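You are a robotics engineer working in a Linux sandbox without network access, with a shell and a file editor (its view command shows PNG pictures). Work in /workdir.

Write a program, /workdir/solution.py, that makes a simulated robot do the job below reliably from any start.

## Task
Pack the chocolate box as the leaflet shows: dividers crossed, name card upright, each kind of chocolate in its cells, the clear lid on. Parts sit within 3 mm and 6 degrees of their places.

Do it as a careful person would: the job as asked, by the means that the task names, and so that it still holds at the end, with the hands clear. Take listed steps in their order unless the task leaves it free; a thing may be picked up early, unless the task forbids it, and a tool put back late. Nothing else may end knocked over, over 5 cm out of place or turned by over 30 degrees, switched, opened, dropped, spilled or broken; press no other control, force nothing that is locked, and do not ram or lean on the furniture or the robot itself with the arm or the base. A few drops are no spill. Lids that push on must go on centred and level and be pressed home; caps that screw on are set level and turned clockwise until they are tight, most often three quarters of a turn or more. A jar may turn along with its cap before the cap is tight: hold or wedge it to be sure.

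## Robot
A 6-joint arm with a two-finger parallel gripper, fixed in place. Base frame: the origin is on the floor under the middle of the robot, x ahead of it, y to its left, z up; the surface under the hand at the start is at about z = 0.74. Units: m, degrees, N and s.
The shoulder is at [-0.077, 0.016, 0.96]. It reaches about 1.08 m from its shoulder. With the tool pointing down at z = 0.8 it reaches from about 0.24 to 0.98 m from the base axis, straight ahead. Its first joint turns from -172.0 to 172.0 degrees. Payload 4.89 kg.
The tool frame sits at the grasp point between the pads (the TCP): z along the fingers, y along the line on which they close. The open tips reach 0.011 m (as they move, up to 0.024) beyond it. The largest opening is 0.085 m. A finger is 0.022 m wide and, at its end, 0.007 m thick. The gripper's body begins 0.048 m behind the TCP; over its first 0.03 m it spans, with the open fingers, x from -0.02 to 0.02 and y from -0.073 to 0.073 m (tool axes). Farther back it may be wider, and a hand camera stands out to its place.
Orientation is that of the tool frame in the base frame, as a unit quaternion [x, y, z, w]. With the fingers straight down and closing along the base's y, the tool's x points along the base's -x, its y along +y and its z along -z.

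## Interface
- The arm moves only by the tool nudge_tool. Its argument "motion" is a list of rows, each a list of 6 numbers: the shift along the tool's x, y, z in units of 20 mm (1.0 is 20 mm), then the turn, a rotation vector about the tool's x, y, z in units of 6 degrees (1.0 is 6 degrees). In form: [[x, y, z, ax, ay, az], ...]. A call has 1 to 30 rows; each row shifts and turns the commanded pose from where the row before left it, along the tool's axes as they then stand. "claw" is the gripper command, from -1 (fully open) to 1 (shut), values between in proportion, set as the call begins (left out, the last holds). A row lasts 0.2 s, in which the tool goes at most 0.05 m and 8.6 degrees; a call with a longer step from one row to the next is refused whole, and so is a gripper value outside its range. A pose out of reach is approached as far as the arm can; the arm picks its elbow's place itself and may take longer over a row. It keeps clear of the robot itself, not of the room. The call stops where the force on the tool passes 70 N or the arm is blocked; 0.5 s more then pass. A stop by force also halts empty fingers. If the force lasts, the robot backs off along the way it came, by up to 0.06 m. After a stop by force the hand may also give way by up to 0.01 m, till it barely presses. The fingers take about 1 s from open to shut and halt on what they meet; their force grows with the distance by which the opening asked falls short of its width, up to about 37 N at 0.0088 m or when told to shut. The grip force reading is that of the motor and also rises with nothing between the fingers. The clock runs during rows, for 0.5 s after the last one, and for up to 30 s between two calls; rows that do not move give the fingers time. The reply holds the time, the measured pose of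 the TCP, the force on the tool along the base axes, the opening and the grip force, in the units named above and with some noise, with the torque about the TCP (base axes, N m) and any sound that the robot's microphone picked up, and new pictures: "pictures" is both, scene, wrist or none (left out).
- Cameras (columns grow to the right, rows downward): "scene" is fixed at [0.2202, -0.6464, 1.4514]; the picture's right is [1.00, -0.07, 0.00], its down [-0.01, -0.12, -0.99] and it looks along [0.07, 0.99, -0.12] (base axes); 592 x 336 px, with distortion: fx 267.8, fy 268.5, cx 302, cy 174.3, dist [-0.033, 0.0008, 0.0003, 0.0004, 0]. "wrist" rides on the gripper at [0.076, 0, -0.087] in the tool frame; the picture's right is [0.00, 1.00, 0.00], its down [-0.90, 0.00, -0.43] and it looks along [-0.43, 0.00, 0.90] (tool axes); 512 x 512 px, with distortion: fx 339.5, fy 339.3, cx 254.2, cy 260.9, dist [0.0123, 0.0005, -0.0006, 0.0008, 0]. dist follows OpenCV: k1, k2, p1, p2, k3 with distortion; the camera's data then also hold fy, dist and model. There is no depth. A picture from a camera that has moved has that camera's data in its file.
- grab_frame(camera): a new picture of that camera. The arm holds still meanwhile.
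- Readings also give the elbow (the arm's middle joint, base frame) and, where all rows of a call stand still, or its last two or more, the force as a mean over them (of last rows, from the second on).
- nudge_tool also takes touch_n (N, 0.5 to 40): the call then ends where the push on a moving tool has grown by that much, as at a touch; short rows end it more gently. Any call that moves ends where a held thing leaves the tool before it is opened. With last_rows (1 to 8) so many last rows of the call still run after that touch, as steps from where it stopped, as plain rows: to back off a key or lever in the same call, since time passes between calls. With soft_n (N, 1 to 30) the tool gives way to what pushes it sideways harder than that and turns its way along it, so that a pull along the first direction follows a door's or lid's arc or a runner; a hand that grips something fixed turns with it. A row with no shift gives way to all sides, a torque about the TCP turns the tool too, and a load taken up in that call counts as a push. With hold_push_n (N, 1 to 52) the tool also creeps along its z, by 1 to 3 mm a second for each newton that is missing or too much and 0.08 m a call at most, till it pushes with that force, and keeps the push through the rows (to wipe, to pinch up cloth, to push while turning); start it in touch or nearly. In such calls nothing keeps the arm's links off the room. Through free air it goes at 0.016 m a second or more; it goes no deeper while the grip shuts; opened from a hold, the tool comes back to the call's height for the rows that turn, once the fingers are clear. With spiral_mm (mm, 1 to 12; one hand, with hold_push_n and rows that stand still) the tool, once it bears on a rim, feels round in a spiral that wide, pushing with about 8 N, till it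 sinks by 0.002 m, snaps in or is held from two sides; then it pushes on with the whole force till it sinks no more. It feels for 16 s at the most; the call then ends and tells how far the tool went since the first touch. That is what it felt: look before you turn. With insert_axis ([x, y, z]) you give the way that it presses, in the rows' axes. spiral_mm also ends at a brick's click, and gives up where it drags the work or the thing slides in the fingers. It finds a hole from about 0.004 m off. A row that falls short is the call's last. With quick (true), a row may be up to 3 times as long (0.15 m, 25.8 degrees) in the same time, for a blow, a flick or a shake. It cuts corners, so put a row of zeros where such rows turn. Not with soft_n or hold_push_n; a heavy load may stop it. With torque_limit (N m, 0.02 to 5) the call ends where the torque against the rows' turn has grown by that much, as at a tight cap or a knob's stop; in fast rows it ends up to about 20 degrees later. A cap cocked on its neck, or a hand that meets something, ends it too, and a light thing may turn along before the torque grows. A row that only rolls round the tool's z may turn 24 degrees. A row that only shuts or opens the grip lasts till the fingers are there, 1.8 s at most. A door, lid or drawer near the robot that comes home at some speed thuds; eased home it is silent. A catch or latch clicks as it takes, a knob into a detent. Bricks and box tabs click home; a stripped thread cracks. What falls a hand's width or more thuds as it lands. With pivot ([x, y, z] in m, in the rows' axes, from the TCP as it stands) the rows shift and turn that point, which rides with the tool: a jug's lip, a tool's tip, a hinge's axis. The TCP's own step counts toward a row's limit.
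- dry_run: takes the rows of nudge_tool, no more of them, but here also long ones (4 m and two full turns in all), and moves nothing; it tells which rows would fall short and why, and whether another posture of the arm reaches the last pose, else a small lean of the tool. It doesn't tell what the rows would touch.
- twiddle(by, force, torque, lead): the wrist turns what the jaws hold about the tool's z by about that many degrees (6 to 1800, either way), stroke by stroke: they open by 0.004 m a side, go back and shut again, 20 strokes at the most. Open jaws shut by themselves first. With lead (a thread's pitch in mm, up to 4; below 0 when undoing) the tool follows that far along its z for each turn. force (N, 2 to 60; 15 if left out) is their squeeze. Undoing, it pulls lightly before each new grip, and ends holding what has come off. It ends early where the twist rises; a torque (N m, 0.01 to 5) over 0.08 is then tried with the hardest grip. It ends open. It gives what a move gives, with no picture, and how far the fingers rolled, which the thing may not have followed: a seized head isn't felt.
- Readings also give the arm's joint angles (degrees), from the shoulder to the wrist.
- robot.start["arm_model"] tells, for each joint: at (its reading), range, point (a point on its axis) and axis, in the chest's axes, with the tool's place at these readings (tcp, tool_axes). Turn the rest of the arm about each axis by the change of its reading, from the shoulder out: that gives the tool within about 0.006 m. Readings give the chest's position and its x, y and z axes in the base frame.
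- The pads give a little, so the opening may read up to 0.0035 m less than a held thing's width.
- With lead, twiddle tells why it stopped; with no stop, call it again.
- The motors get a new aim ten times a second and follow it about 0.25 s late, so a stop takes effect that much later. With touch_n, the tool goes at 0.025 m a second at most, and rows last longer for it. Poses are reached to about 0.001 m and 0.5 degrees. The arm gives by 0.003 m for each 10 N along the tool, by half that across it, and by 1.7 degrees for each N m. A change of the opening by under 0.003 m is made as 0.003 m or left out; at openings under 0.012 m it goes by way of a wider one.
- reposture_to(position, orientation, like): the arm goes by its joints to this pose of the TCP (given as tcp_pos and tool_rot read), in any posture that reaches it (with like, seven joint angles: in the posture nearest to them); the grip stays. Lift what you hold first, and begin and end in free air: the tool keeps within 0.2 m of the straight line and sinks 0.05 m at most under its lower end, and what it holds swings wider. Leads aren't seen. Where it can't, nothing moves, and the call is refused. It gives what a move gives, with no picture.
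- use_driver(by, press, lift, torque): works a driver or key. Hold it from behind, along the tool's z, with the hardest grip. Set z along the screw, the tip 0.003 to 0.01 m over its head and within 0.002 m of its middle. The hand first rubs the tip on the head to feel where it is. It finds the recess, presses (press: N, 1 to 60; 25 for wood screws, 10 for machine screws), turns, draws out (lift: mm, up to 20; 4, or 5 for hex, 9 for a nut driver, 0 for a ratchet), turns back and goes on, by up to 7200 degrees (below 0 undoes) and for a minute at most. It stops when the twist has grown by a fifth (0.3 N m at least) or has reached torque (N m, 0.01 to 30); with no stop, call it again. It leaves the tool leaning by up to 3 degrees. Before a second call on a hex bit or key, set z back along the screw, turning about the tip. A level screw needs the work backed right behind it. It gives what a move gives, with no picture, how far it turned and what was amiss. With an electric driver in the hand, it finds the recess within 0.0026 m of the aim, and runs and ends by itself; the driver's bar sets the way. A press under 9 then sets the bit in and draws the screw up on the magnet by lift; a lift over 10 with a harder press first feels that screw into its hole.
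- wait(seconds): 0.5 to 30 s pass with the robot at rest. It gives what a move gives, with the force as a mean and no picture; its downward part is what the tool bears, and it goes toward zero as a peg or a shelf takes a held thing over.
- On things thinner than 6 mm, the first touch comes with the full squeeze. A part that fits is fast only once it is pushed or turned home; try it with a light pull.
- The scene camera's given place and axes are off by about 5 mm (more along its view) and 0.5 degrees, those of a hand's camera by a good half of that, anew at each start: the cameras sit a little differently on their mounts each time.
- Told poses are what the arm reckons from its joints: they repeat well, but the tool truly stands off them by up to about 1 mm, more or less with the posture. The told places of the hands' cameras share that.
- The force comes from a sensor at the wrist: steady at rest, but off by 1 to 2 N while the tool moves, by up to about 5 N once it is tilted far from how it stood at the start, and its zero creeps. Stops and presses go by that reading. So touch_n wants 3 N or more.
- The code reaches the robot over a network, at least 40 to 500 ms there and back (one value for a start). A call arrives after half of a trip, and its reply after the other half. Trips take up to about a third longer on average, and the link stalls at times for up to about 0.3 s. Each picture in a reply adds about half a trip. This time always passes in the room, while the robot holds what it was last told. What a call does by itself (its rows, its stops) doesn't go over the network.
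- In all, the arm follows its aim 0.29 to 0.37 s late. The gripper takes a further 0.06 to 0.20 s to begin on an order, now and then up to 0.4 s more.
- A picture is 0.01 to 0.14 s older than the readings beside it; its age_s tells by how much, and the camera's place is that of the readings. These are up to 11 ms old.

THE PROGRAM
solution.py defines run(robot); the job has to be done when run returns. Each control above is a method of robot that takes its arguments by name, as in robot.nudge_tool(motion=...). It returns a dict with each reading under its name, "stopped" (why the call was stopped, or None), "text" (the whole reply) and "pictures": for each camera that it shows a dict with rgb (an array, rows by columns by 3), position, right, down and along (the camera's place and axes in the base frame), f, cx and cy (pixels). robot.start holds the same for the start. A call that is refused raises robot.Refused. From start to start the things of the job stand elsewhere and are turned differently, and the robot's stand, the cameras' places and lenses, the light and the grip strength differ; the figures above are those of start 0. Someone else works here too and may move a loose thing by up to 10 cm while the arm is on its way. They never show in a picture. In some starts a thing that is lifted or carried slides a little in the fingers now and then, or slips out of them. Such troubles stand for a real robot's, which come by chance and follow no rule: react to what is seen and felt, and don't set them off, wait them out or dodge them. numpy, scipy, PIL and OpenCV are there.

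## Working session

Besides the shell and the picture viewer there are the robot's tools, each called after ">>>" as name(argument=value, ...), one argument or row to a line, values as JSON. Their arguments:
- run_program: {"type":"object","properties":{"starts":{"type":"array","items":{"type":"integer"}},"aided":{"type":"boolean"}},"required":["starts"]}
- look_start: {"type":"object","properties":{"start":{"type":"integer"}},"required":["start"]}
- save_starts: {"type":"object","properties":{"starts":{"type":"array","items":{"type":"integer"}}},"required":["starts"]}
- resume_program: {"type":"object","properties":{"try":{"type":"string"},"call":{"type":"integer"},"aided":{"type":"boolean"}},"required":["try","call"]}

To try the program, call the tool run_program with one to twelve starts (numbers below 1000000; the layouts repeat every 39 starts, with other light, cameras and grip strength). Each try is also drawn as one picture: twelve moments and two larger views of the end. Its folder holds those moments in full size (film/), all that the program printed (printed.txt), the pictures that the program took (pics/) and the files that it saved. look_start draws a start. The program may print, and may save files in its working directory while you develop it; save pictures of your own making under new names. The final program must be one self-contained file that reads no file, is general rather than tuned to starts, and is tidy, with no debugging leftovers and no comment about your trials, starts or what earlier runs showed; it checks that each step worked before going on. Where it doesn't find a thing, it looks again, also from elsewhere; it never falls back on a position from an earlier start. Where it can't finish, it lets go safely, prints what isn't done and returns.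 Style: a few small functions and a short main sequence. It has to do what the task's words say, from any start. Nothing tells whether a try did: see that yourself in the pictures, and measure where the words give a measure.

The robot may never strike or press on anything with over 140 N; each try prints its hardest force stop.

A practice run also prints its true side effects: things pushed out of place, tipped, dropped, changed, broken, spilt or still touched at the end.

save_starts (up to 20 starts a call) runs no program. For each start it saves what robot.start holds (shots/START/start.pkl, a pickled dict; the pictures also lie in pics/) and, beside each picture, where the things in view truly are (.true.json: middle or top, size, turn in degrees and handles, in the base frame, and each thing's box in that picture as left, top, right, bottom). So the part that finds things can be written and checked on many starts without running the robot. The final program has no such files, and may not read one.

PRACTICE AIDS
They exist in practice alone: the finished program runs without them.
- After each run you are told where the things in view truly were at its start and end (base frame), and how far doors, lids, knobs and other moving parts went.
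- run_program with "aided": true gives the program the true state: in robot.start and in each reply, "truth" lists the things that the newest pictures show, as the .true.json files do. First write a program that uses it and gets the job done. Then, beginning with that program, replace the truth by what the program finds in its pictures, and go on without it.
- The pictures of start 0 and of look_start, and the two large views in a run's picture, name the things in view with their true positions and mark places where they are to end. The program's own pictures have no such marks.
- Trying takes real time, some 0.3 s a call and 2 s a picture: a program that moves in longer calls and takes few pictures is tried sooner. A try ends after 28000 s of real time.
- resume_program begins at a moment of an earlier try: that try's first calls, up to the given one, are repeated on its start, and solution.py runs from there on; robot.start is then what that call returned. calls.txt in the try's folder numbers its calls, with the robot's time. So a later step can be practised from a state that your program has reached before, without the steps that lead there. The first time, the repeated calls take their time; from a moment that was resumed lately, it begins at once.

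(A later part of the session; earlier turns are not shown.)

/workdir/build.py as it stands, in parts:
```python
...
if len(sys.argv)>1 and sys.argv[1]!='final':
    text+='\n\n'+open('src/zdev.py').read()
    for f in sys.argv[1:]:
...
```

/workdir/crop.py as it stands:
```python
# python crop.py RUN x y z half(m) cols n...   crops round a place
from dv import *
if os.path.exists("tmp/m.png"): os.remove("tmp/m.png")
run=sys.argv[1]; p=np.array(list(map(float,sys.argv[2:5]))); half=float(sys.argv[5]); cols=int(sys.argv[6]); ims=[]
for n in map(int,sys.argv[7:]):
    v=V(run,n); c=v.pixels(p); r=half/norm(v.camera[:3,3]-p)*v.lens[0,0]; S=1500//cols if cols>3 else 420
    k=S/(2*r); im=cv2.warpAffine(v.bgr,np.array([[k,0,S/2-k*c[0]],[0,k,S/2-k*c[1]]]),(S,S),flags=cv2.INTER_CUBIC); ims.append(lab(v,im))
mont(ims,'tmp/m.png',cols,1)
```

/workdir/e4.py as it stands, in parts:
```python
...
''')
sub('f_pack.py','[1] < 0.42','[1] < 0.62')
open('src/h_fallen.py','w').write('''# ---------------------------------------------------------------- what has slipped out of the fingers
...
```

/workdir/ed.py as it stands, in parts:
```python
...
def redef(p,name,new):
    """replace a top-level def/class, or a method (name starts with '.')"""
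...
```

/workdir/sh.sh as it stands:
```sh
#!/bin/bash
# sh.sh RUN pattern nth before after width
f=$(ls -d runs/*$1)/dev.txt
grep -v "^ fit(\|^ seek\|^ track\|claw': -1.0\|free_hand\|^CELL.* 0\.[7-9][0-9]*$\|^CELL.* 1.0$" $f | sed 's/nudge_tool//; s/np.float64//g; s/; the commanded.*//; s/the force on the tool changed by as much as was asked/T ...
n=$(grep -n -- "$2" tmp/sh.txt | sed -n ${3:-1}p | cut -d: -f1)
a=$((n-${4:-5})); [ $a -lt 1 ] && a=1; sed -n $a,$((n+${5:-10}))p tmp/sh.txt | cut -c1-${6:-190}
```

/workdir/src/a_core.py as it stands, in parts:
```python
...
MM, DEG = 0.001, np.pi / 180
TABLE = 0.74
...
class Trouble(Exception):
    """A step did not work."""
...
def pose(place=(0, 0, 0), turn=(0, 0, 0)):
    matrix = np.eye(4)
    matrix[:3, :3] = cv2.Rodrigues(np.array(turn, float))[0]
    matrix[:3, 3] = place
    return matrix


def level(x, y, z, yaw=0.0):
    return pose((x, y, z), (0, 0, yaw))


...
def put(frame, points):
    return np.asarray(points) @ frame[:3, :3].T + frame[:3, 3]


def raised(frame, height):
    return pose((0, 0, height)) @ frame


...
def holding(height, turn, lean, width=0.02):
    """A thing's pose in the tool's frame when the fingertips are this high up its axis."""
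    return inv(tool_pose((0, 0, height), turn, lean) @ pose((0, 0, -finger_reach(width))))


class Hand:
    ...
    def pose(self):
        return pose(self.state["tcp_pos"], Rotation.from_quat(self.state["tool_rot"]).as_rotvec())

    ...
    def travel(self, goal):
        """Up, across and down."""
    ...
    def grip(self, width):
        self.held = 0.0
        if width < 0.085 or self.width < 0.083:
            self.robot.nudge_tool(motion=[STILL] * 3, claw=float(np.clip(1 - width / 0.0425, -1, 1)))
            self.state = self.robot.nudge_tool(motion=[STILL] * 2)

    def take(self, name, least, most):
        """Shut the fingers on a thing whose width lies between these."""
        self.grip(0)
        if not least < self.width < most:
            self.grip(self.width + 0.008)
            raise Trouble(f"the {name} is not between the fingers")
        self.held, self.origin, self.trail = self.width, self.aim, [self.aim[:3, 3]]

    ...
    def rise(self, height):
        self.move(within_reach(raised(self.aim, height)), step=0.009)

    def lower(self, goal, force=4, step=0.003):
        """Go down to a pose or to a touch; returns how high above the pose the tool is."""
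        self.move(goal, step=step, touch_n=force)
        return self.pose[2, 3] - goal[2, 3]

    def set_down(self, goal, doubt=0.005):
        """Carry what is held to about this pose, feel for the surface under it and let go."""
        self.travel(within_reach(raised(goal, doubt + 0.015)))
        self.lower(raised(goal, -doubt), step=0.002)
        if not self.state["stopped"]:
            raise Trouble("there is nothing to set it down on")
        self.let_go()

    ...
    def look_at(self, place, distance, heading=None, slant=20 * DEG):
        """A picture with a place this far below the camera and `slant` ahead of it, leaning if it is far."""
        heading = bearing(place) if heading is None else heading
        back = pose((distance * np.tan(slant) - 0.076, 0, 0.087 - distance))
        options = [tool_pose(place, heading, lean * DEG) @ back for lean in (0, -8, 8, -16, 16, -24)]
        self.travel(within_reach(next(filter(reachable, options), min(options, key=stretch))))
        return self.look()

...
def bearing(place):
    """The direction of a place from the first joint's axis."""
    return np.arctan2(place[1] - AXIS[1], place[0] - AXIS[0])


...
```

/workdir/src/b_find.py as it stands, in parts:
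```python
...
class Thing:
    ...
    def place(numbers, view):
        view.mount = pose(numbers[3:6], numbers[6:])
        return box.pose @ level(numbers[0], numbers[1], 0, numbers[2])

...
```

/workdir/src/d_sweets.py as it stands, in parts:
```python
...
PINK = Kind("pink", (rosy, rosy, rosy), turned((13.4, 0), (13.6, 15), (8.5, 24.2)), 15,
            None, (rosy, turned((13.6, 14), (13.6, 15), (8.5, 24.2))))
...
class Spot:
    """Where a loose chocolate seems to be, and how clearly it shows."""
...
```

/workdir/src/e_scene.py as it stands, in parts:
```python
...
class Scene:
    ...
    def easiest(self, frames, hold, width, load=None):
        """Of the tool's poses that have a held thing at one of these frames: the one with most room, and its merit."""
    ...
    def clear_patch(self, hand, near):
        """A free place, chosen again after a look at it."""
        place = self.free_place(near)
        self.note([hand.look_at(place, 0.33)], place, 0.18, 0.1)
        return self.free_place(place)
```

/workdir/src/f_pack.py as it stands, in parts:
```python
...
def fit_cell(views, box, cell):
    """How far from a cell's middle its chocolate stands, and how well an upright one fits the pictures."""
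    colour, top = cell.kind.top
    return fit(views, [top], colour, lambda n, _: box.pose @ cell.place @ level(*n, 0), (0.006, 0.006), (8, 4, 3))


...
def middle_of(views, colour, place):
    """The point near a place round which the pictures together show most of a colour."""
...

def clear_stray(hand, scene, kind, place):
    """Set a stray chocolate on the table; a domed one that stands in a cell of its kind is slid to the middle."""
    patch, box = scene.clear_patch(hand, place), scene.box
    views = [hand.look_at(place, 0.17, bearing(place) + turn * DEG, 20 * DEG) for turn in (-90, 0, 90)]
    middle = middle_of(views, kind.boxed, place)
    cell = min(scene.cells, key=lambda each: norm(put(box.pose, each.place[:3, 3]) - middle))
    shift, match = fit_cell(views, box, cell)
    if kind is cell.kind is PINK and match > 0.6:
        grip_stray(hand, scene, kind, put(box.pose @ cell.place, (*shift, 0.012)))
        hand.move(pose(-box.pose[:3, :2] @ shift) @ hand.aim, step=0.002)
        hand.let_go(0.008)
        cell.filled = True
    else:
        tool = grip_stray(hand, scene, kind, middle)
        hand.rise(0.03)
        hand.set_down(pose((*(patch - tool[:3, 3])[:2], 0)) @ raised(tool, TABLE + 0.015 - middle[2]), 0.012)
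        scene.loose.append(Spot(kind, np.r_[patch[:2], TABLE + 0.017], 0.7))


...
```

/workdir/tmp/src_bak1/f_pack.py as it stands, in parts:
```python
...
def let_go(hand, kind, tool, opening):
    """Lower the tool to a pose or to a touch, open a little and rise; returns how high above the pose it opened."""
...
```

>>> run_program(
  starts=[103,110,111,120],
)

```text
start 103: the program ran to its end; ended at 2898 s after 1383 calls; force stops 2, the hardest at 70 N; side effects: none; picture: runs/030_start103/film.png
truly, at the start (base frame, m): chocolate box middle [0.539, 0.504, 0.751], turned -37.0 degrees; long divider middle [0.323, 0.599, 0.756], turned -28.0 degrees; long divider middle [0.338, 0.628, 0.756], turned -28.0 degrees; short divider middle [0.353, 0.656, 0.756], turned -28.0 degrees; short divider middle [0.368, 0.684, 0.756], turned -28.0 degrees; short divider middle [0.383, 0.712, 0.756], turned -28.0 degrees; name card middle [0.398, 0.74, 0.764], turned -28.0 degrees; dark chocolate middle [0.537, 0.226, 0.754], turned -108.0 degrees; dark chocolate middle [0.607, 0.283, 0.754], turned -168.0 degrees; dark chocolate middle [0.73, 0.246, 0.764], turned -140.0 degrees; dark chocolate middle [0.522, 0.313, 0.754], turned 6.0 degrees; milk chocolate middle [0.882, 0.286, 0.751], turned 10.0 degrees; milk chocolate middle [0.358, 0.457, 0.751], turned -106.0 degrees; milk chocolate middle [0.772, 0.511, 0.751], turned -124.0 degrees; milk chocolate middle [0.447, 0.384, 0.751], turned -43.0 degrees; pink chocolate middle [0.809, 0.452, 0.752], turned -95.0 degrees
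truly, at the end (base frame, m): chocolate box middle [0.566, 0.509, 0.751], turned -33.0 degrees; long divider middle [0.575, 0.522, 0.753], turned -34.0 degrees; long divider middle [0.554, 0.488, 0.753], turned -34.0 degrees; short divider middle [0.565, 0.505, 0.753], turned 57.0 degrees; short divider middle [0.531, 0.527, 0.753], turned 57.0 degrees; short divider middle [0.598, 0.483, 0.753], turned 57.0 degrees; name card middle [0.601, 0.56, 0.761], turned -33.0 degrees; dark chocolate middle [0.585, 0.492, 0.759], turned -156.0 degrees; dark chocolate middle [0.543, 0.572, 0.759], turned -144.0 degrees; dark chocolate middle [0.46, 0.329, 0.753], turned 161.0 degrees; dark chocolate middle [0.552, 0.514, 0.759], turned 48.0 degrees; milk chocolate middle [0.609, 0.526, 0.756], turned 55.0 degrees; milk chocolate middle [0.619, 0.471, 0.756], turned 147.0 degrees; milk chocolate middle [0.772, 0.511, 0.751], turned -124.0 degrees; milk chocolate middle [0.522, 0.539, 0.756], turned -34.0 degrees; pink chocolate middle [0.492, 0.503, 0.757], turned -73.0 degrees
Trying again: it slipped out of the fingers
Trying again: it slipped out of the fingers
Trying again: the dark chocolate is not between the fingers
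Trying again: it slipped out of the fingers
Trying again: it slipped out of the fingers
Trying again: the pink chocolate is not between the fingers
Trying again: the pink chocolate is not between the fingers
Trying again: the pink chocolate is not between the fingers
Trying again: it slipped out of the fingers
Trying again: the pink chocolate is not between the fingers
Trying again: it slipped out of the fingers
Trying again: the pink chocolate is not between the fingers
Trying again: the pink chocolate is not between the fingers
Trying again: the pink chocolate is not between the fingers
Trying again: the pink chocolate is not between the fingers
Trying again: the pink chocolate is not between the fingers
Trying again: the pink chocolate is not between the fingers
Trying again: it slipped out of the fingers
Trying again: the pink chocolate is not between the fingers
Trying again: the pink chocolate is not between the fingers
Trying again: the pink chocolate is not between the fingers
Trying again: the pink chocolate is not between the fingers
Trying again: the pink chocolate is not between the fingers
Trying again: it slipped out of the fingers
Trying again: the pink chocolate is not between the fingers
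Trying again: the pink chocolate is not between the fingers
Trying again: it slipped out of the fingers
Trying again: the pink chocolate is not between the fingers
Trying again: the pink chocolate is not between the fingers
Trying again: the pink chocolate is not between the fingers
Not done: chocolates, lid

start 110: the program ran to its end; ended at 2409 s after 1044 calls; force stops 0; side effects: none; picture: runs/030_start110/film.png
truly, at the start (base frame, m): chocolate box middle [0.282, 0.599, 0.751], turned -3.0 degrees; long divider middle [0.093, 0.462, 0.756], turned 15.0 degrees; long divider middle [0.085, 0.493, 0.756], turned 15.0 degrees; short divider middle [0.076, 0.524, 0.756], turned 15.0 degrees; short divider middle [0.068, 0.555, 0.756], turned 15.0 degrees; short divider middle [0.06, 0.586, 0.756], turned 15.0 degrees; name card middle [0.052, 0.617, 0.764], turned 15.0 degrees; dark chocolate middle [0.516, 0.744, 0.754], turned 125.0 degrees; dark chocolate middle [0.368, 0.753, 0.754], turned -139.0 degrees; dark chocolate middle [0.62, 0.743, 0.754], turned -107.0 degrees; dark chocolate middle [0.277, 0.475, 0.754], turned -69.0 degrees; milk chocolate middle [0.665, 0.496, 0.751], turned 68.0 degrees; milk chocolate middle [0.454, 0.737, 0.751], turned -68.0 degrees; milk chocolate middle [0.402, 0.455, 0.751], turned 2.0 degrees; milk chocolate middle [0.451, 0.382, 0.751], turned -34.0 degrees; pink chocolate middle [0.453, 0.551, 0.762], turned 28.0 degrees
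truly, at the end (base frame, m): chocolate box middle [0.272, 0.602, 0.751], turned -1.0 degrees; long divider middle [0.272, 0.618, 0.753], turned -1.0 degrees; long divider middle [0.272, 0.578, 0.753], turned -1.0 degrees; short divider middle [0.272, 0.598, 0.753], turned 90.0 degrees; short divider middle [0.232, 0.599, 0.753], turned 90.0 degrees; short divider middle [0.312, 0.597, 0.753], turned 92.0 degrees; name card middle [0.274, 0.664, 0.761], turned -1.0 degrees; dark chocolate middle [0.33, 0.558, 0.759], turned 125.0 degrees; dark chocolate middle [0.213, 0.639, 0.759], turned -127.0 degrees; dark chocolate middle [0.252, 0.598, 0.759], turned -64.0 degrees; dark chocolate middle [0.292, 0.598, 0.759], turned -117.0 degrees; milk chocolate middle [0.213, 0.599, 0.756], turned 178.0 degrees; milk chocolate middle [0.332, 0.597, 0.756], turned 89.0 degrees; milk chocolate middle [0.251, 0.558, 0.756], turned 89.0 degrees; milk chocolate middle [0.293, 0.637, 0.756], turned 89.0 degrees; pink chocolate middle [0.212, 0.56, 0.757], turned 34.0 degrees
Trying again: no milk chocolate is where one seemed to be
Trying again: it slipped out of the fingers
Trying again: it slipped out of the fingers
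Trying again: no milk chocolate is where one seemed to be
Trying again: it slipped out of the fingers
Trying again: it slipped out of the fingers
Trying again: no white chocolate is where one seemed to be
Trying again: it slipped out of the fingers
Trying again: it slipped out of the fingers
The box is packed.

start 111: the program ran to its end; ended at 1639 s after 832 calls; force stops 0; side effects: none; picture: runs/030_start111/film.png
truly, at the start (base frame, m): chocolate box middle [0.32, 0.616, 0.751], turned 0.0 degrees; long divider middle [0.121, 0.548, 0.756], turned 25.0 degrees; long divider middle [0.108, 0.577, 0.756], turned 25.0 degrees; short divider middle [0.094, 0.606, 0.756], turned 25.0 degrees; short divider middle [0.081, 0.635, 0.756], turned 25.0 degrees; short divider middle [0.068, 0.664, 0.756], turned 25.0 degrees; name card middle [0.054, 0.693, 0.764], turned 25.0 degrees; dark chocolate middle [0.628, 0.745, 0.754], turned 133.0 degrees; dark chocolate middle [0.547, 0.745, 0.754], turned 165.0 degrees; dark chocolate middle [0.569, 0.717, 0.753], turned 1.0 degrees; dark chocolate middle [0.417, 0.468, 0.754], turned 81.0 degrees; milk chocolate middle [0.361, 0.418, 0.751], turned 120.0 degrees; milk chocolate middle [0.6, 0.499, 0.755], turned -156.0 degrees; milk chocolate middle [0.579, 0.548, 0.761], turned 169.0 degrees; milk chocolate middle [0.581, 0.378, 0.751], turned -145.0 degrees; pink chocolate middle [0.22, 0.475, 0.752], turned 68.0 degrees
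truly, at the end (base frame, m): chocolate box middle [0.317, 0.613, 0.751], turned 2.0 degrees; long divider middle [0.316, 0.629, 0.753], turned 2.0 degrees; long divider middle [0.318, 0.589, 0.753], turned 2.0 degrees; short divider middle [0.317, 0.609, 0.753], turned 93.0 degrees; short divider middle [0.278, 0.608, 0.753], turned 93.0 degrees; short divider middle [0.357, 0.611, 0.753], turned 93.0 degrees; name card middle [0.314, 0.675, 0.761], turned 2.0 degrees; dark chocolate middle [0.379, 0.572, 0.759], turned 139.0 degrees; dark chocolate middle [0.297, 0.608, 0.759], turned 155.0 degrees; dark chocolate middle [0.338, 0.61, 0.759], turned -24.0 degrees; dark chocolate middle [0.257, 0.647, 0.759], turned 114.0 degrees; milk chocolate middle [0.257, 0.607, 0.756], turned -177.0 degrees; milk chocolate middle [0.299, 0.569, 0.756], turned -88.0 degrees; milk chocolate middle [0.376, 0.613, 0.756], turned -176.0 degrees; milk chocolate middle [0.334, 0.651, 0.756], turned -87.0 degrees; pink chocolate middle [0.375, 0.652, 0.757], turned 104.0 degrees
Trying again: no milk chocolate is where one seemed to be
Trying again: it slipped out of the fingers
Trying again: it slipped out of the fingers
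Trying again: it slipped out of the fingers
Trying again: it slipped out of the fingers
Trying again: it slipped out of the fingers
The box is packed.

start 120: the program ran to its end; ended at 1287 s after 673 calls; force stops 0; side effects: none; picture: runs/030_start120/film.png
truly, at the start (base frame, m): chocolate box middle [0.406, 0.519, 0.751], turned -45.0 degrees; long divider middle [0.124, 0.587, 0.756], turned -51.0 degrees; long divider middle [0.149, 0.607, 0.756], turned -51.0 degrees; short divider middle [0.173, 0.628, 0.756], turned -51.0 degrees; short divider middle [0.198, 0.648, 0.756], turned -51.0 degrees; short divider middle [0.223, 0.668, 0.756], turned -51.0 degrees; name card middle [0.248, 0.688, 0.764], turned -51.0 degrees; dark chocolate middle [0.326, 0.606, 0.754], turned 139.0 degrees; dark chocolate middle [0.728, 0.379, 0.754], turned 130.0 degrees; dark chocolate middle [0.62, 0.513, 0.754], turned 103.0 degrees; dark chocolate middle [0.496, 0.185, 0.754], turned -15.0 degrees; milk chocolate middle [0.44, 0.408, 0.752], turned -72.0 degrees; milk chocolate middle [0.624, 0.301, 0.761], turned 0.0 degrees; milk chocolate middle [0.556, 0.136, 0.751], turned 61.0 degrees; milk chocolate middle [0.359, 0.225, 0.751], turned -16.0 degrees; pink chocolate middle [0.239, 0.455, 0.752], turned -13.0 degrees
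truly, at the end (base frame, m): chocolate box middle [0.408, 0.522, 0.751], turned -44.0 degrees; long divider middle [0.419, 0.534, 0.753], turned 136.0 degrees; long divider middle [0.391, 0.505, 0.753], turned 136.0 degrees; short divider middle [0.406, 0.52, 0.753], turned -134.0 degrees; short divider middle [0.376, 0.548, 0.753], turned -134.0 degrees; short divider middle [0.434, 0.492, 0.753], turned -134.0 degrees; name card middle [0.452, 0.567, 0.761], turned -44.0 degrees; dark chocolate middle [0.39, 0.532, 0.759], turned 126.0 degrees; dark chocolate middle [0.42, 0.449, 0.759], turned 75.0 degrees; dark chocolate middle [0.39, 0.59, 0.759], turned 119.0 degrees; dark chocolate middle [0.419, 0.505, 0.759], turned -56.0 degrees; milk chocolate middle [0.362, 0.504, 0.756], turned 45.0 degrees; milk chocolate middle [0.362, 0.561, 0.756], turned 44.0 degrees; milk chocolate middle [0.448, 0.477, 0.756], turned 44.0 degrees; milk chocolate middle [0.447, 0.533, 0.756], turned 45.0 degrees; pink chocolate middle [0.335, 0.533, 0.757], turned 56.0 degrees
Trying again: it slipped out of the fingers
Trying again: it slipped out of the fingers
Trying again: no dark chocolate is where one seemed to be
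Trying again: it slipped out of the fingers
The box is packed.
```

```bash
cd /workdir && sed -i 's/\^CELL\.\* 0/^ fit_cell.*, 0/; s/\^CELL\.\* 1\.0\$/^ fit_cell.*, 1.0000/' sh.sh && sed -i 's/\[7-9\]\[0-9\]\*\$/[7-9]/' sh.sh && cat sh.sh | sed -n 4p | cut -c1-150; grep -n "DROP\|find_stray.*choc\|fit_cell((., ., .)\|70 N\|force.*passed" runs/030_start103/dev.txt | cut -c1-220 | head -24; grep -n "STOP stopped" runs/030_start103/dev.txt | grep -v "as much as\|left the tool" | cut -c1-250
```

```text
grep -v "^ fit(\|^ seek\|^ track\|claw': -1.0\|free_hand\|^ fit_cell.*, 0\.[7-9]\|^ fit_cell.*, 1.0000" $f | sed 's/nudge_tool//; s/np.float64//g; s/;
390:DROP at [573.3, 461.9, 855.0] yaw 149.44 tilt 180.0
406: find_stray(., .) -> (dark chocolate, [0.5928, 0.4664, 0.764]) [0.2s]
414: fit_cell((., ., .), box [539.8, 504.4, 740.0] yaw -36.24 tilt 0.0, .) -> ([0.0, 0.0], 0.0000) [0.0s]
434: find_stray(., .) -> (dark chocolate, [0.5932, 0.4652, 0.764]) [0.2s]
442: fit_cell((., ., .), box [541.2, 504.2, 740.0] yaw -36.45 tilt 0.0, .) -> ([0.0, 0.0], 0.0000) [0.0s]
462: find_stray(., .) -> (dark chocolate, [0.5935, 0.466, 0.764]) [0.2s]
470: fit_cell((., ., .), box [541.5, 505.0, 740.0] yaw -35.70 tilt 0.0, .) -> ([0.0, 0.0], 0.0000) [0.0s]
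492: find_stray(., .) -> (dark chocolate, [0.5978, 0.4664, 0.764]) [0.2s]
500: fit_cell((., ., .), box [543.8, 502.4, 740.0] yaw -33.81 tilt 0.0, .) -> ([0.0, 0.0], 0.0000) [0.0s]
602:DROP at [470.4, 499.2, 854.8] yaw -139.07 tilt 180.0
620: find_stray(., .) -> (pink chocolate, [0.4709, 0.4992, 0.764]) [0.2s]
628: fit_cell((., ., .), box [544.9, 502.2, 740.0] yaw -34.13 tilt 0.0, .) -> ([0.0003, -0.0006], 0.8228) [0.1s]
650: find_stray(., .) -> (pink chocolate, [0.472, 0.4992, 0.764]) [0.2s]
658: fit_cell((., ., .), box [545.0, 502.2, 740.0] yaw -34.10 tilt 0.0, .) -> ([0.0011, -0.0001], 0.8790) [0.1s]
686: find_stray(., .) -> (pink chocolate, [0.4671, 0.5021, 0.764]) [0.1s]
694: fit_cell((., ., .), box [547.1, 504.1, 740.0] yaw -32.84 tilt 0.0, .) -> ([-0.006, -0.002], 0.6752) [0.1s]
720: find_stray(., .) -> (pink chocolate, [0.4696, 0.4971, 0.764]) [0.1s]
728: fit_cell((., ., .), box [546.6, 503.1, 740.0] yaw -32.80 tilt 0.0, .) -> ([-0.0012, -0.0036], 0.7452) [0.1s]
751: find_stray(., .) -> (pink chocolate, [0.621, 0.5052, 0.764]) [0.2s]
759: fit_cell((., ., .), box [548.0, 506.2, 740.0] yaw -32.00 tilt 0.0, .) -> ([0.0028, 0.0012], 0.6859) [0.1s]
787: find_stray(., .) -> (pink chocolate, [0.621, 0.505, 0.764]) [0.2s]
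795: fit_cell((., ., .), box [546.0, 506.0, 740.0] yaw -31.39 tilt 0.0, .) -> ([0.0053, 0.0019], 0.6624) [0.1s]
819: find_stray(., .) -> (pink chocolate, [0.6211, 0.5061, 0.764]) [0.2s]
827: fit_cell((., ., .), box [546.1, 505.1, 740.0] yaw -31.01 tilt 0.0, .) -> ([0.0051, 0.0032], 0.6561) [0.1s]
1291:   #1044 nudge_tool {} tcp [0.4802, 0.5001, 0.7933] F [-1.0, 0.5, 8.4] w 0.0 g 34.4 STOP stopped in row 5: the force on the tool passed its limit at 70 N (the readings are from after the stop); the commanded pose is now the measured one []
1430:   #1174 nudge_tool {} tcp [0.4826, 0.5003, 0.7935] F [-0.7, -0.3, 6.8] w 0.0 g 33.4 STOP stopped in row 5: the force on the tool passed its limit at 70 N (the readings are from after the stop); the commanded pose is now the measured one []
```

```bash
cd /workdir && ./sh.sh 030_start103 "DROP" 2 0 60 170; echo ....; ./sh.sh 030_start103 "passed its limit" 1 10 4 170;  echo ....; ./sh.sh 030_start103 "DROP" 1 0 45 170 | grep "#\|middle"
```

```text
DROP at [470.4, 499.2, 854.8] yaw -139.07 tilt 180.0
   #486  {'claw': 0.094} tcp [0.4702, 0.4991, 0.8536] F [0.4, -1.1, -0.6] w 0.0388 g 0.0
   #487  {'claw': 1.0} tcp [0.4702, 0.4991, 0.8536] F [0.4, -0.8, -0.5] w 0.0 g 35.3
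 set_in_cell TROUBLE it slipped out of the fingers
look #492
 review(., .) -> .
 find_stray(., .) -> (pink chocolate, [0.4709, 0.4992, 0.764])
PLACE name card [0.6, 0.2, 0.9] 1.0
 in_place(., name card, box [544.9, 502.2, 740.0] yaw -34.13 tilt 0.0) -> True
look #494 #496 #498 #500
 middle_of((., ., .), ., [0.4709, 0.4992, 0.764]) -> [0.4709, 0.5007, 0.756]
   #501  {'claw': 0.129} tcp [0.4605, 0.5078, 0.8468] F [0.2, -0.5, 0.0] w 0.0368 g 0.1
   #504  {'touch_n': 4} tcp [0.4706, 0.4985, 0.7856] F [0.1, -0.5, 0.2] w 0.0368 g 0.4 STOP stopped in row 15: TOUCH
 lower(., [470.5, 498.8, 784.4] yaw -135.00 tilt 180.0) -> 0.0012
   #506  {'claw': 1.0} tcp [0.4711, 0.499, 0.7929] F [-1.8, -2.0, 12.8] w 0.0 g 34.0
   #508  {'claw': 0.812} tcp [0.4715, 0.4992, 0.7938] F [0.2, -0.9, -0.3] w 0.008 g 0.0
 grip_stray TROUBLE the pink chocolate is not between the fingers
 clear_stray TROUBLE the pink chocolate is not between the fingers
look #514
 review(., .) -> .
 find_stray(., .) -> (pink chocolate, [0.472, 0.4992, 0.764])
PLACE name card [1.1, 0.5, 0.5] 1.0
 in_place(., name card, box [545.0, 502.2, 740.0] yaw -34.10 tilt 0.0) -> True
look #516 #518 #520 #522
 middle_of((., ., .), ., [0.472, 0.4992, 0.764]) -> [0.472, 0.5007, 0.756]
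   #523  {'claw': 0.129} tcp [0.462, 0.5077, 0.8476] F [0.2, -0.8, 0.1] w 0.0372 g 0.1
   #526  {'touch_n': 4} tcp [0.472, 0.4988, 0.7857] F [0.3, -1.5, 2.6] w 0.0377 g 0.5
 lower(., [471.5, 498.7, 784.4] yaw -105.00 tilt 180.0) -> 0.0013
   #527  {'claw': 1.0} tcp [0.4717, 0.4991, 0.7873] F [-1.9, -1.1, 6.6] w 0.0204 g 43.7
 grip_stray(., ., pink chocolate, [0.4715, 0.4987, 0.757]) -> [471.5, 498.7, 784.4] yaw -105.00 tilt 180.0
   #530  {'claw': 0.332} tcp [0.472, 0.4999, 0.7895] F [-0.6, -0.5, 5.2] w 0.0304 g 0.2
 clear_stray(., ., pink chocolate, [0.472, 0.4992, 0.764]) -> None
look #536
 fit_cell((.), box [547.1, 504.1, 740.0] yaw -32.84 tilt 0.0, .) -> ([-0.0059, 0.0012], 0.3111)
look #538 #540
 fit_cell((.), box [547.1, 504.1, 740.0] yaw -32.84 tilt 0.0, .) -> ([-0.0059, 0.0022], 0.3725)
look #542
 review(., .) -> .
 find_stray(., .) -> (pink chocolate, [0.4671, 0.5021, 0.764])
PLACE name card [1.1, 0.5, 0.5] 1.0
 in_place(., name card, box [547.1, 504.1, 740.0] yaw -32.84 tilt 0.0) -> True
look #544 #546 #548 #550
 middle_of((., ., .), ., [0.4671, 0.5021, 0.764]) -> [0.4671, 0.5021, 0.76]
 fit_cell((., ., .), box [547.1, 504.1, 740.0] yaw -32.84 tilt 0.0, .) -> ([-0.006, -0.002], 0.6752)
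   #551  {'claw': 0.129} tcp [0.457, 0.5105, 0.8473] F [0.2, -0.8, 0.0] w 0.0372 g 0.0
   #554  {'touch_n': 4} tcp [0.4674, 0.5012, 0.7857] F [0.4, -0.8, 0.6] w 0.0377 g 0.0 STOP stopped in row 15: TOUCH
 lower(., [466.7, 501.3, 784.4] yaw -165.00 tilt 180.0) -> 0.0013
   #556  {'claw': 1.0} tcp [0.4679, 0.5017, 0.7936] F [0.2, -1.3, 1.2] w 0.0 g 31.2 STOP stopped in row 3: the held thing left the tool
   #558  {'claw': 0.812} tcp [0.4678, 0.502, 0.7938] F [-0.2, -0.4, 2.6] w 0.008 g 0.0
 grip_stray TROUBLE the pink chocolate is not between the fingers
 clear_stray TROUBLE the pink chocolate is not between the fingers
look #564
 fit_cell((.), box [546.6, 503.1, 740.0] yaw -32.80 tilt 0.0, .) -> ([0.0027, 0.0021], 0.6571)
look #566 #568
 review(., .) -> .
 find_stray(., .) -> (pink chocolate, [0.4696, 0.4971, 0.764])
PLACE name card [0.9, 0.6, 0.6] 1.0
 in_place(., name card, box [546.6, 503.1, 740.0] yaw -32.80 tilt 0.0) -> True
look #570 #572 #574 #576
 middle_of((., ., .), ., [0.4696, 0.4971, 0.764]) -> [0.4711, 0.4971, 0.756]
   #577  {'claw': 0.129} tcp [0.459, 0.5059, 0.8469] F [0.2, -1.0, 0.3] w 0.0372 g 0.0
....
 find_stray(., .) -> (pink chocolate, [0.4853, 0.5001, 0.764])
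PLACE name card [1.4, 0.5, 0.6] 1.0
 in_place(., name card, box [550.3, 505.1, 740.0] yaw -31.41 tilt 0.0) -> True
look #1031 #1033 #1035 #1037
 middle_of((., ., .), ., [0.4853, 0.5001, 0.764]) -> [0.4853, 0.5016, 0.758]
   #1038  {'claw': 0.129} tcp [0.4744, 0.5086, 0.8469] F [0.9, -0.8, -0.5] w 0.0368 g 0.1
   #1041  {'touch_n': 4} tcp [0.4848, 0.5002, 0.784] F [0.9, -0.6, 0.0] w 0.0368 g 0.1
 lower(., [484.8, 500.3, 784.4] yaw -135.00 tilt 180.0) -> -0.0004
   #1042  {'claw': 1.0} tcp [0.4851, 0.5002, 0.7873] F [-0.1, -0.7, 5.3] w 0.0204 g 44.2
 grip_stray(., ., pink chocolate, [0.4848, 0.5003, 0.757]) -> [484.8, 500.3, 784.4] yaw -135.00 tilt 180.0
   #1044  {} tcp [0.4802, 0.5001, 0.7933] F [-1.0, 0.5, 8.4] w 0.0 g 34.4 STOP stopped in row 5: the force on the tool passed its limit at 70 N (the readings are from aft
 clear_stray TROUBLE it slipped out of the fingers
   #1045  {} tcp [0.4791, 0.4993, 0.8134] F [0.8, -0.5, -1.1] w 0.0 g 35.8 STOP stopped in row 3: the held thing left the tool
look #1049
 review(., .) -> .
....
   #330  {'claw': 0.115} tcp [0.5729, 0.4616, 0.8549] F [0.7, -0.8, 0.0] w 0.0372 g 0.0
   #331  {'claw': 1.0} tcp [0.5729, 0.4616, 0.8549] F [0.6, -0.9, 0.1] w 0.0 g 31.7
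look #336
look #338 #340 #342 #344
 middle_of((., ., .), ., [0.5928, 0.4664, 0.764]) -> [0.5913, 0.4649, 0.76]
   #345  {'claw': 0.129} tcp [0.5833, 0.4768, 0.8477] F [-0.1, -0.5, 0.1] w 0.0372 g 0.0
   #348  {'touch_n': 4} tcp [0.5919, 0.4642, 0.7857] F [-0.7, -0.2, 2.7] w 0.0372 g 0.1
   #349  {'claw': 1.0} tcp [0.592, 0.4643, 0.7875] F [-0.3, -0.9, 6.3] w 0.0224 g 43.9
   #351  {} tcp [0.5917, 0.4643, 0.8055] F [0.0, -0.5, -0.5] w 0.0 g 32.6 STOP stopped in row 3: the held thing left the tool
look #356
look #358 #360 #362 #364
 middle_of((., ., .), ., [0.5932, 0.4652, 0.764]) -> [0.5917, 0.4652, 0.758]
   #365  {'claw': 0.129} tcp [0.5841, 0.4755, 0.847] F [0.2, -0.4, 0.1] w 0.0368 g 0.1
   #368  {'touch_n': 4} tcp [0.5927, 0.4647, 0.7854] F [0.3, -0.9, 2.5] w 0.0368 g 0.9
   #369  {'claw': 1.0} tcp [0.5933, 0.4654, 0.7949] F [0.2, -0.6, 21.1] w 0.0 g 33.5
   #371  {'claw': 0.812} tcp [0.5926, 0.4654, 0.7956] F [0.0, -0.5, 0.0] w 0.008 g 0.0
look #377
look #379 #381 #383 #385
 middle_of((., ., .), ., [0.5935, 0.466, 0.764]) -> [0.5935, 0.4645, 0.76]
   #386  {'claw': 0.129} tcp [0.5846, 0.4757, 0.8469] F [0.3, -0.5, -0.8] w 0.0372 g 0.0
   #389  {'touch_n': 4} tcp [0.5939, 0.4644, 0.7856] F [-1.1, -0.7, 2.3] w 0.0372 g 0.1
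```

```bash
cd /workdir && python crop.py 030_start103 0.592 0.465 0.76 0.05 4 340 342 344 381 && cp tmp/m.png tmp/m1.png; ./sh.sh 030_start103 "DROP" 1 0 75 170 | grep "#\|middle" | tail -14
```

```text
   #386  {'claw': 0.129} tcp [0.5846, 0.4757, 0.8469] F [0.3, -0.5, -0.8] w 0.0372 g 0.0
   #389  {'touch_n': 4} tcp [0.5939, 0.4644, 0.7856] F [-1.1, -0.7, 2.3] w 0.0372 g 0.1
   #390  {'claw': 1.0} tcp [0.594, 0.4649, 0.7871] F [-0.9, -0.7, 5.1] w 0.0284 g 43.7
   #392  {} tcp [0.5936, 0.4638, 0.8084] F [0.2, -0.6, -1.1] w 0.0 g 34.0 STOP stopped in row 4: the held thing left the tool
look #397 #399
look #401 #403 #405 #407
 middle_of((., ., .), ., [0.5978, 0.4664, 0.764]) -> [0.5978, 0.4649, 0.76]
   #408  {'claw': 0.129} tcp [0.5883, 0.4768, 0.8474] F [-0.1, -0.6, -0.8] w 0.0372 g 0.0
   #411  {'touch_n': 4} tcp [0.5982, 0.4647, 0.7856] F [-1.0, -0.5, 2.9] w 0.0372 g 0.1
   #412  {'claw': 1.0} tcp [0.5984, 0.4645, 0.7866] F [-0.2, -1.3, 4.4] w 0.0288 g 44.4
   #416  {'touch_n': 4} tcp [0.4602, 0.3274, 0.7831] F [-0.1, -1.1, 0.4] w 0.0284 g 42.9 STOP stopped in row 14: TOUCH
   #417  {'claw': 0.12} tcp [0.4602, 0.3274, 0.7831] F [-0.1, -1.1, -0.4] w 0.0377 g 0.1
look #423
look #425 #427
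```

View /workdir/tmp/m1.png

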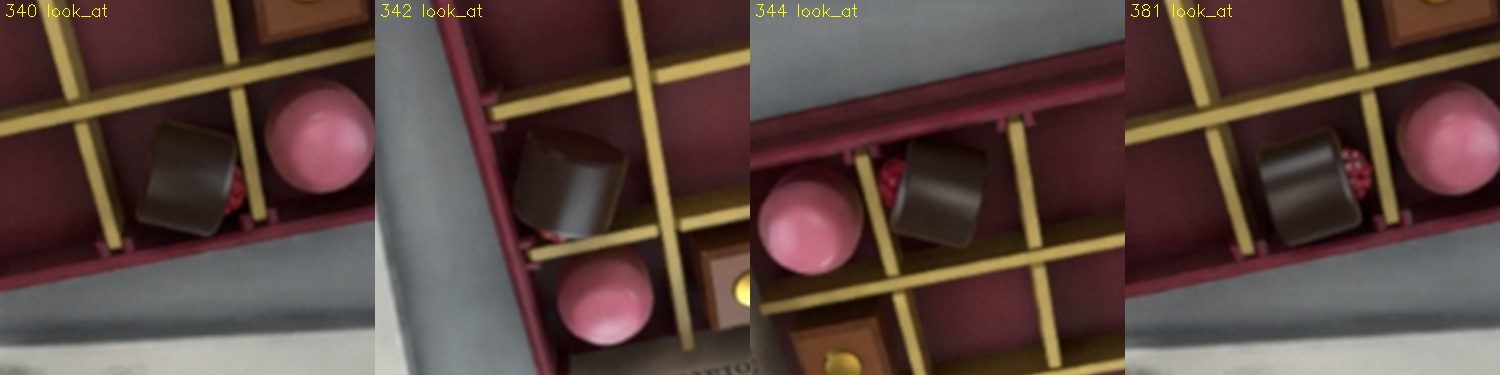

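```bash
cd /workdir && python - <<'E'
from ed import *
redef('f_pack.py','grip_stray','''
def centre_in_cell(hand, box, cell):
    """Bring a domed chocolate to the middle of its cell by closing the fingers loosely round it, both ways."""
    for turn in (0, np.pi / 2):
        tools = [box.pose @ cell.place @ inv(holding(0.0187, turn + half, 0)) for half in (0, np.pi)]
        hand.grip(0.035)
        hand.travel(raised(min(tools, key=roll_of), 0.02))
        hand.lower(min(tools, key=roll_of), step=0.002)
        hand.grip(0.025)
        hand.let_go()
    cell.filled = True


def lift_out(hand, scene, kind, middle, patch):
    """Take a chocolate by what shows of it above the dividers, and set it on a patch of table."""
    frames = [level(*middle, turn * DEG) for turn in range(0, 360, 15)]
    tool, _ = scene.easiest(frames, holding(max(-0.006, TABLE + 0.021 - middle[2]), 0, 0), 0.037)
    if tool is None:
        raise Trouble("the box is out of reach")
    scene.tried.append(tool)
    hand.grip(0.037)
    hand.travel(raised(tool, 0.03))
    hand.lower(tool, step=0.002)
    if hand.state["stopped"]:
        hand.rise(0.001)
    hand.take(kind.name, 0.012, 0.036)
    hand.rise(0.03)
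    hand.set_down(pose((*(patch - tool[:3, 3])[:2], 0)) @ raised(tool, TABLE + 0.015 - middle[2]), 0.012)
    scene.loose.append(Spot(kind, np.r_[patch[:2], TABLE + 0.017], 0.7))
''')
redef('f_pack.py','clear_stray','''
def clear_stray(hand, scene, kind, place):
    """Take a stray chocolate out of the box; a pink one that stands in a cell of its kind is only centred."""
    patch, box = scene.clear_patch(hand, place), scene.box
    views = [hand.look_at(place, 0.17, bearing(place) + turn * DEG, 20 * DEG) for turn in (-90, 0, 90)]
    middle = middle_of(views, kind.boxed, place)
    cell = min(scene.cells, key=lambda each: norm(put(box.pose, each.place[:3, 3]) - middle))
    if kind is cell.kind is PINK and fit_cell(views, box, cell)[1] > 0.6:
        centre_in_cell(hand, box, cell)
    else:
        lift_out(hand, scene, kind, middle, patch)
''')
s=open('src/zdev.py').read().replace('grip_stray','lift_out centre_in_cell'); open('src/zdev.py','w').write(s)
E
echo "DROP.update(sweet=.3, lid=.5, span=(.5,1.0), seed=2)" > tmp/d1.py; python build.py tmp/drop.py tmp/d1.py
```

```text
1756 lines
```

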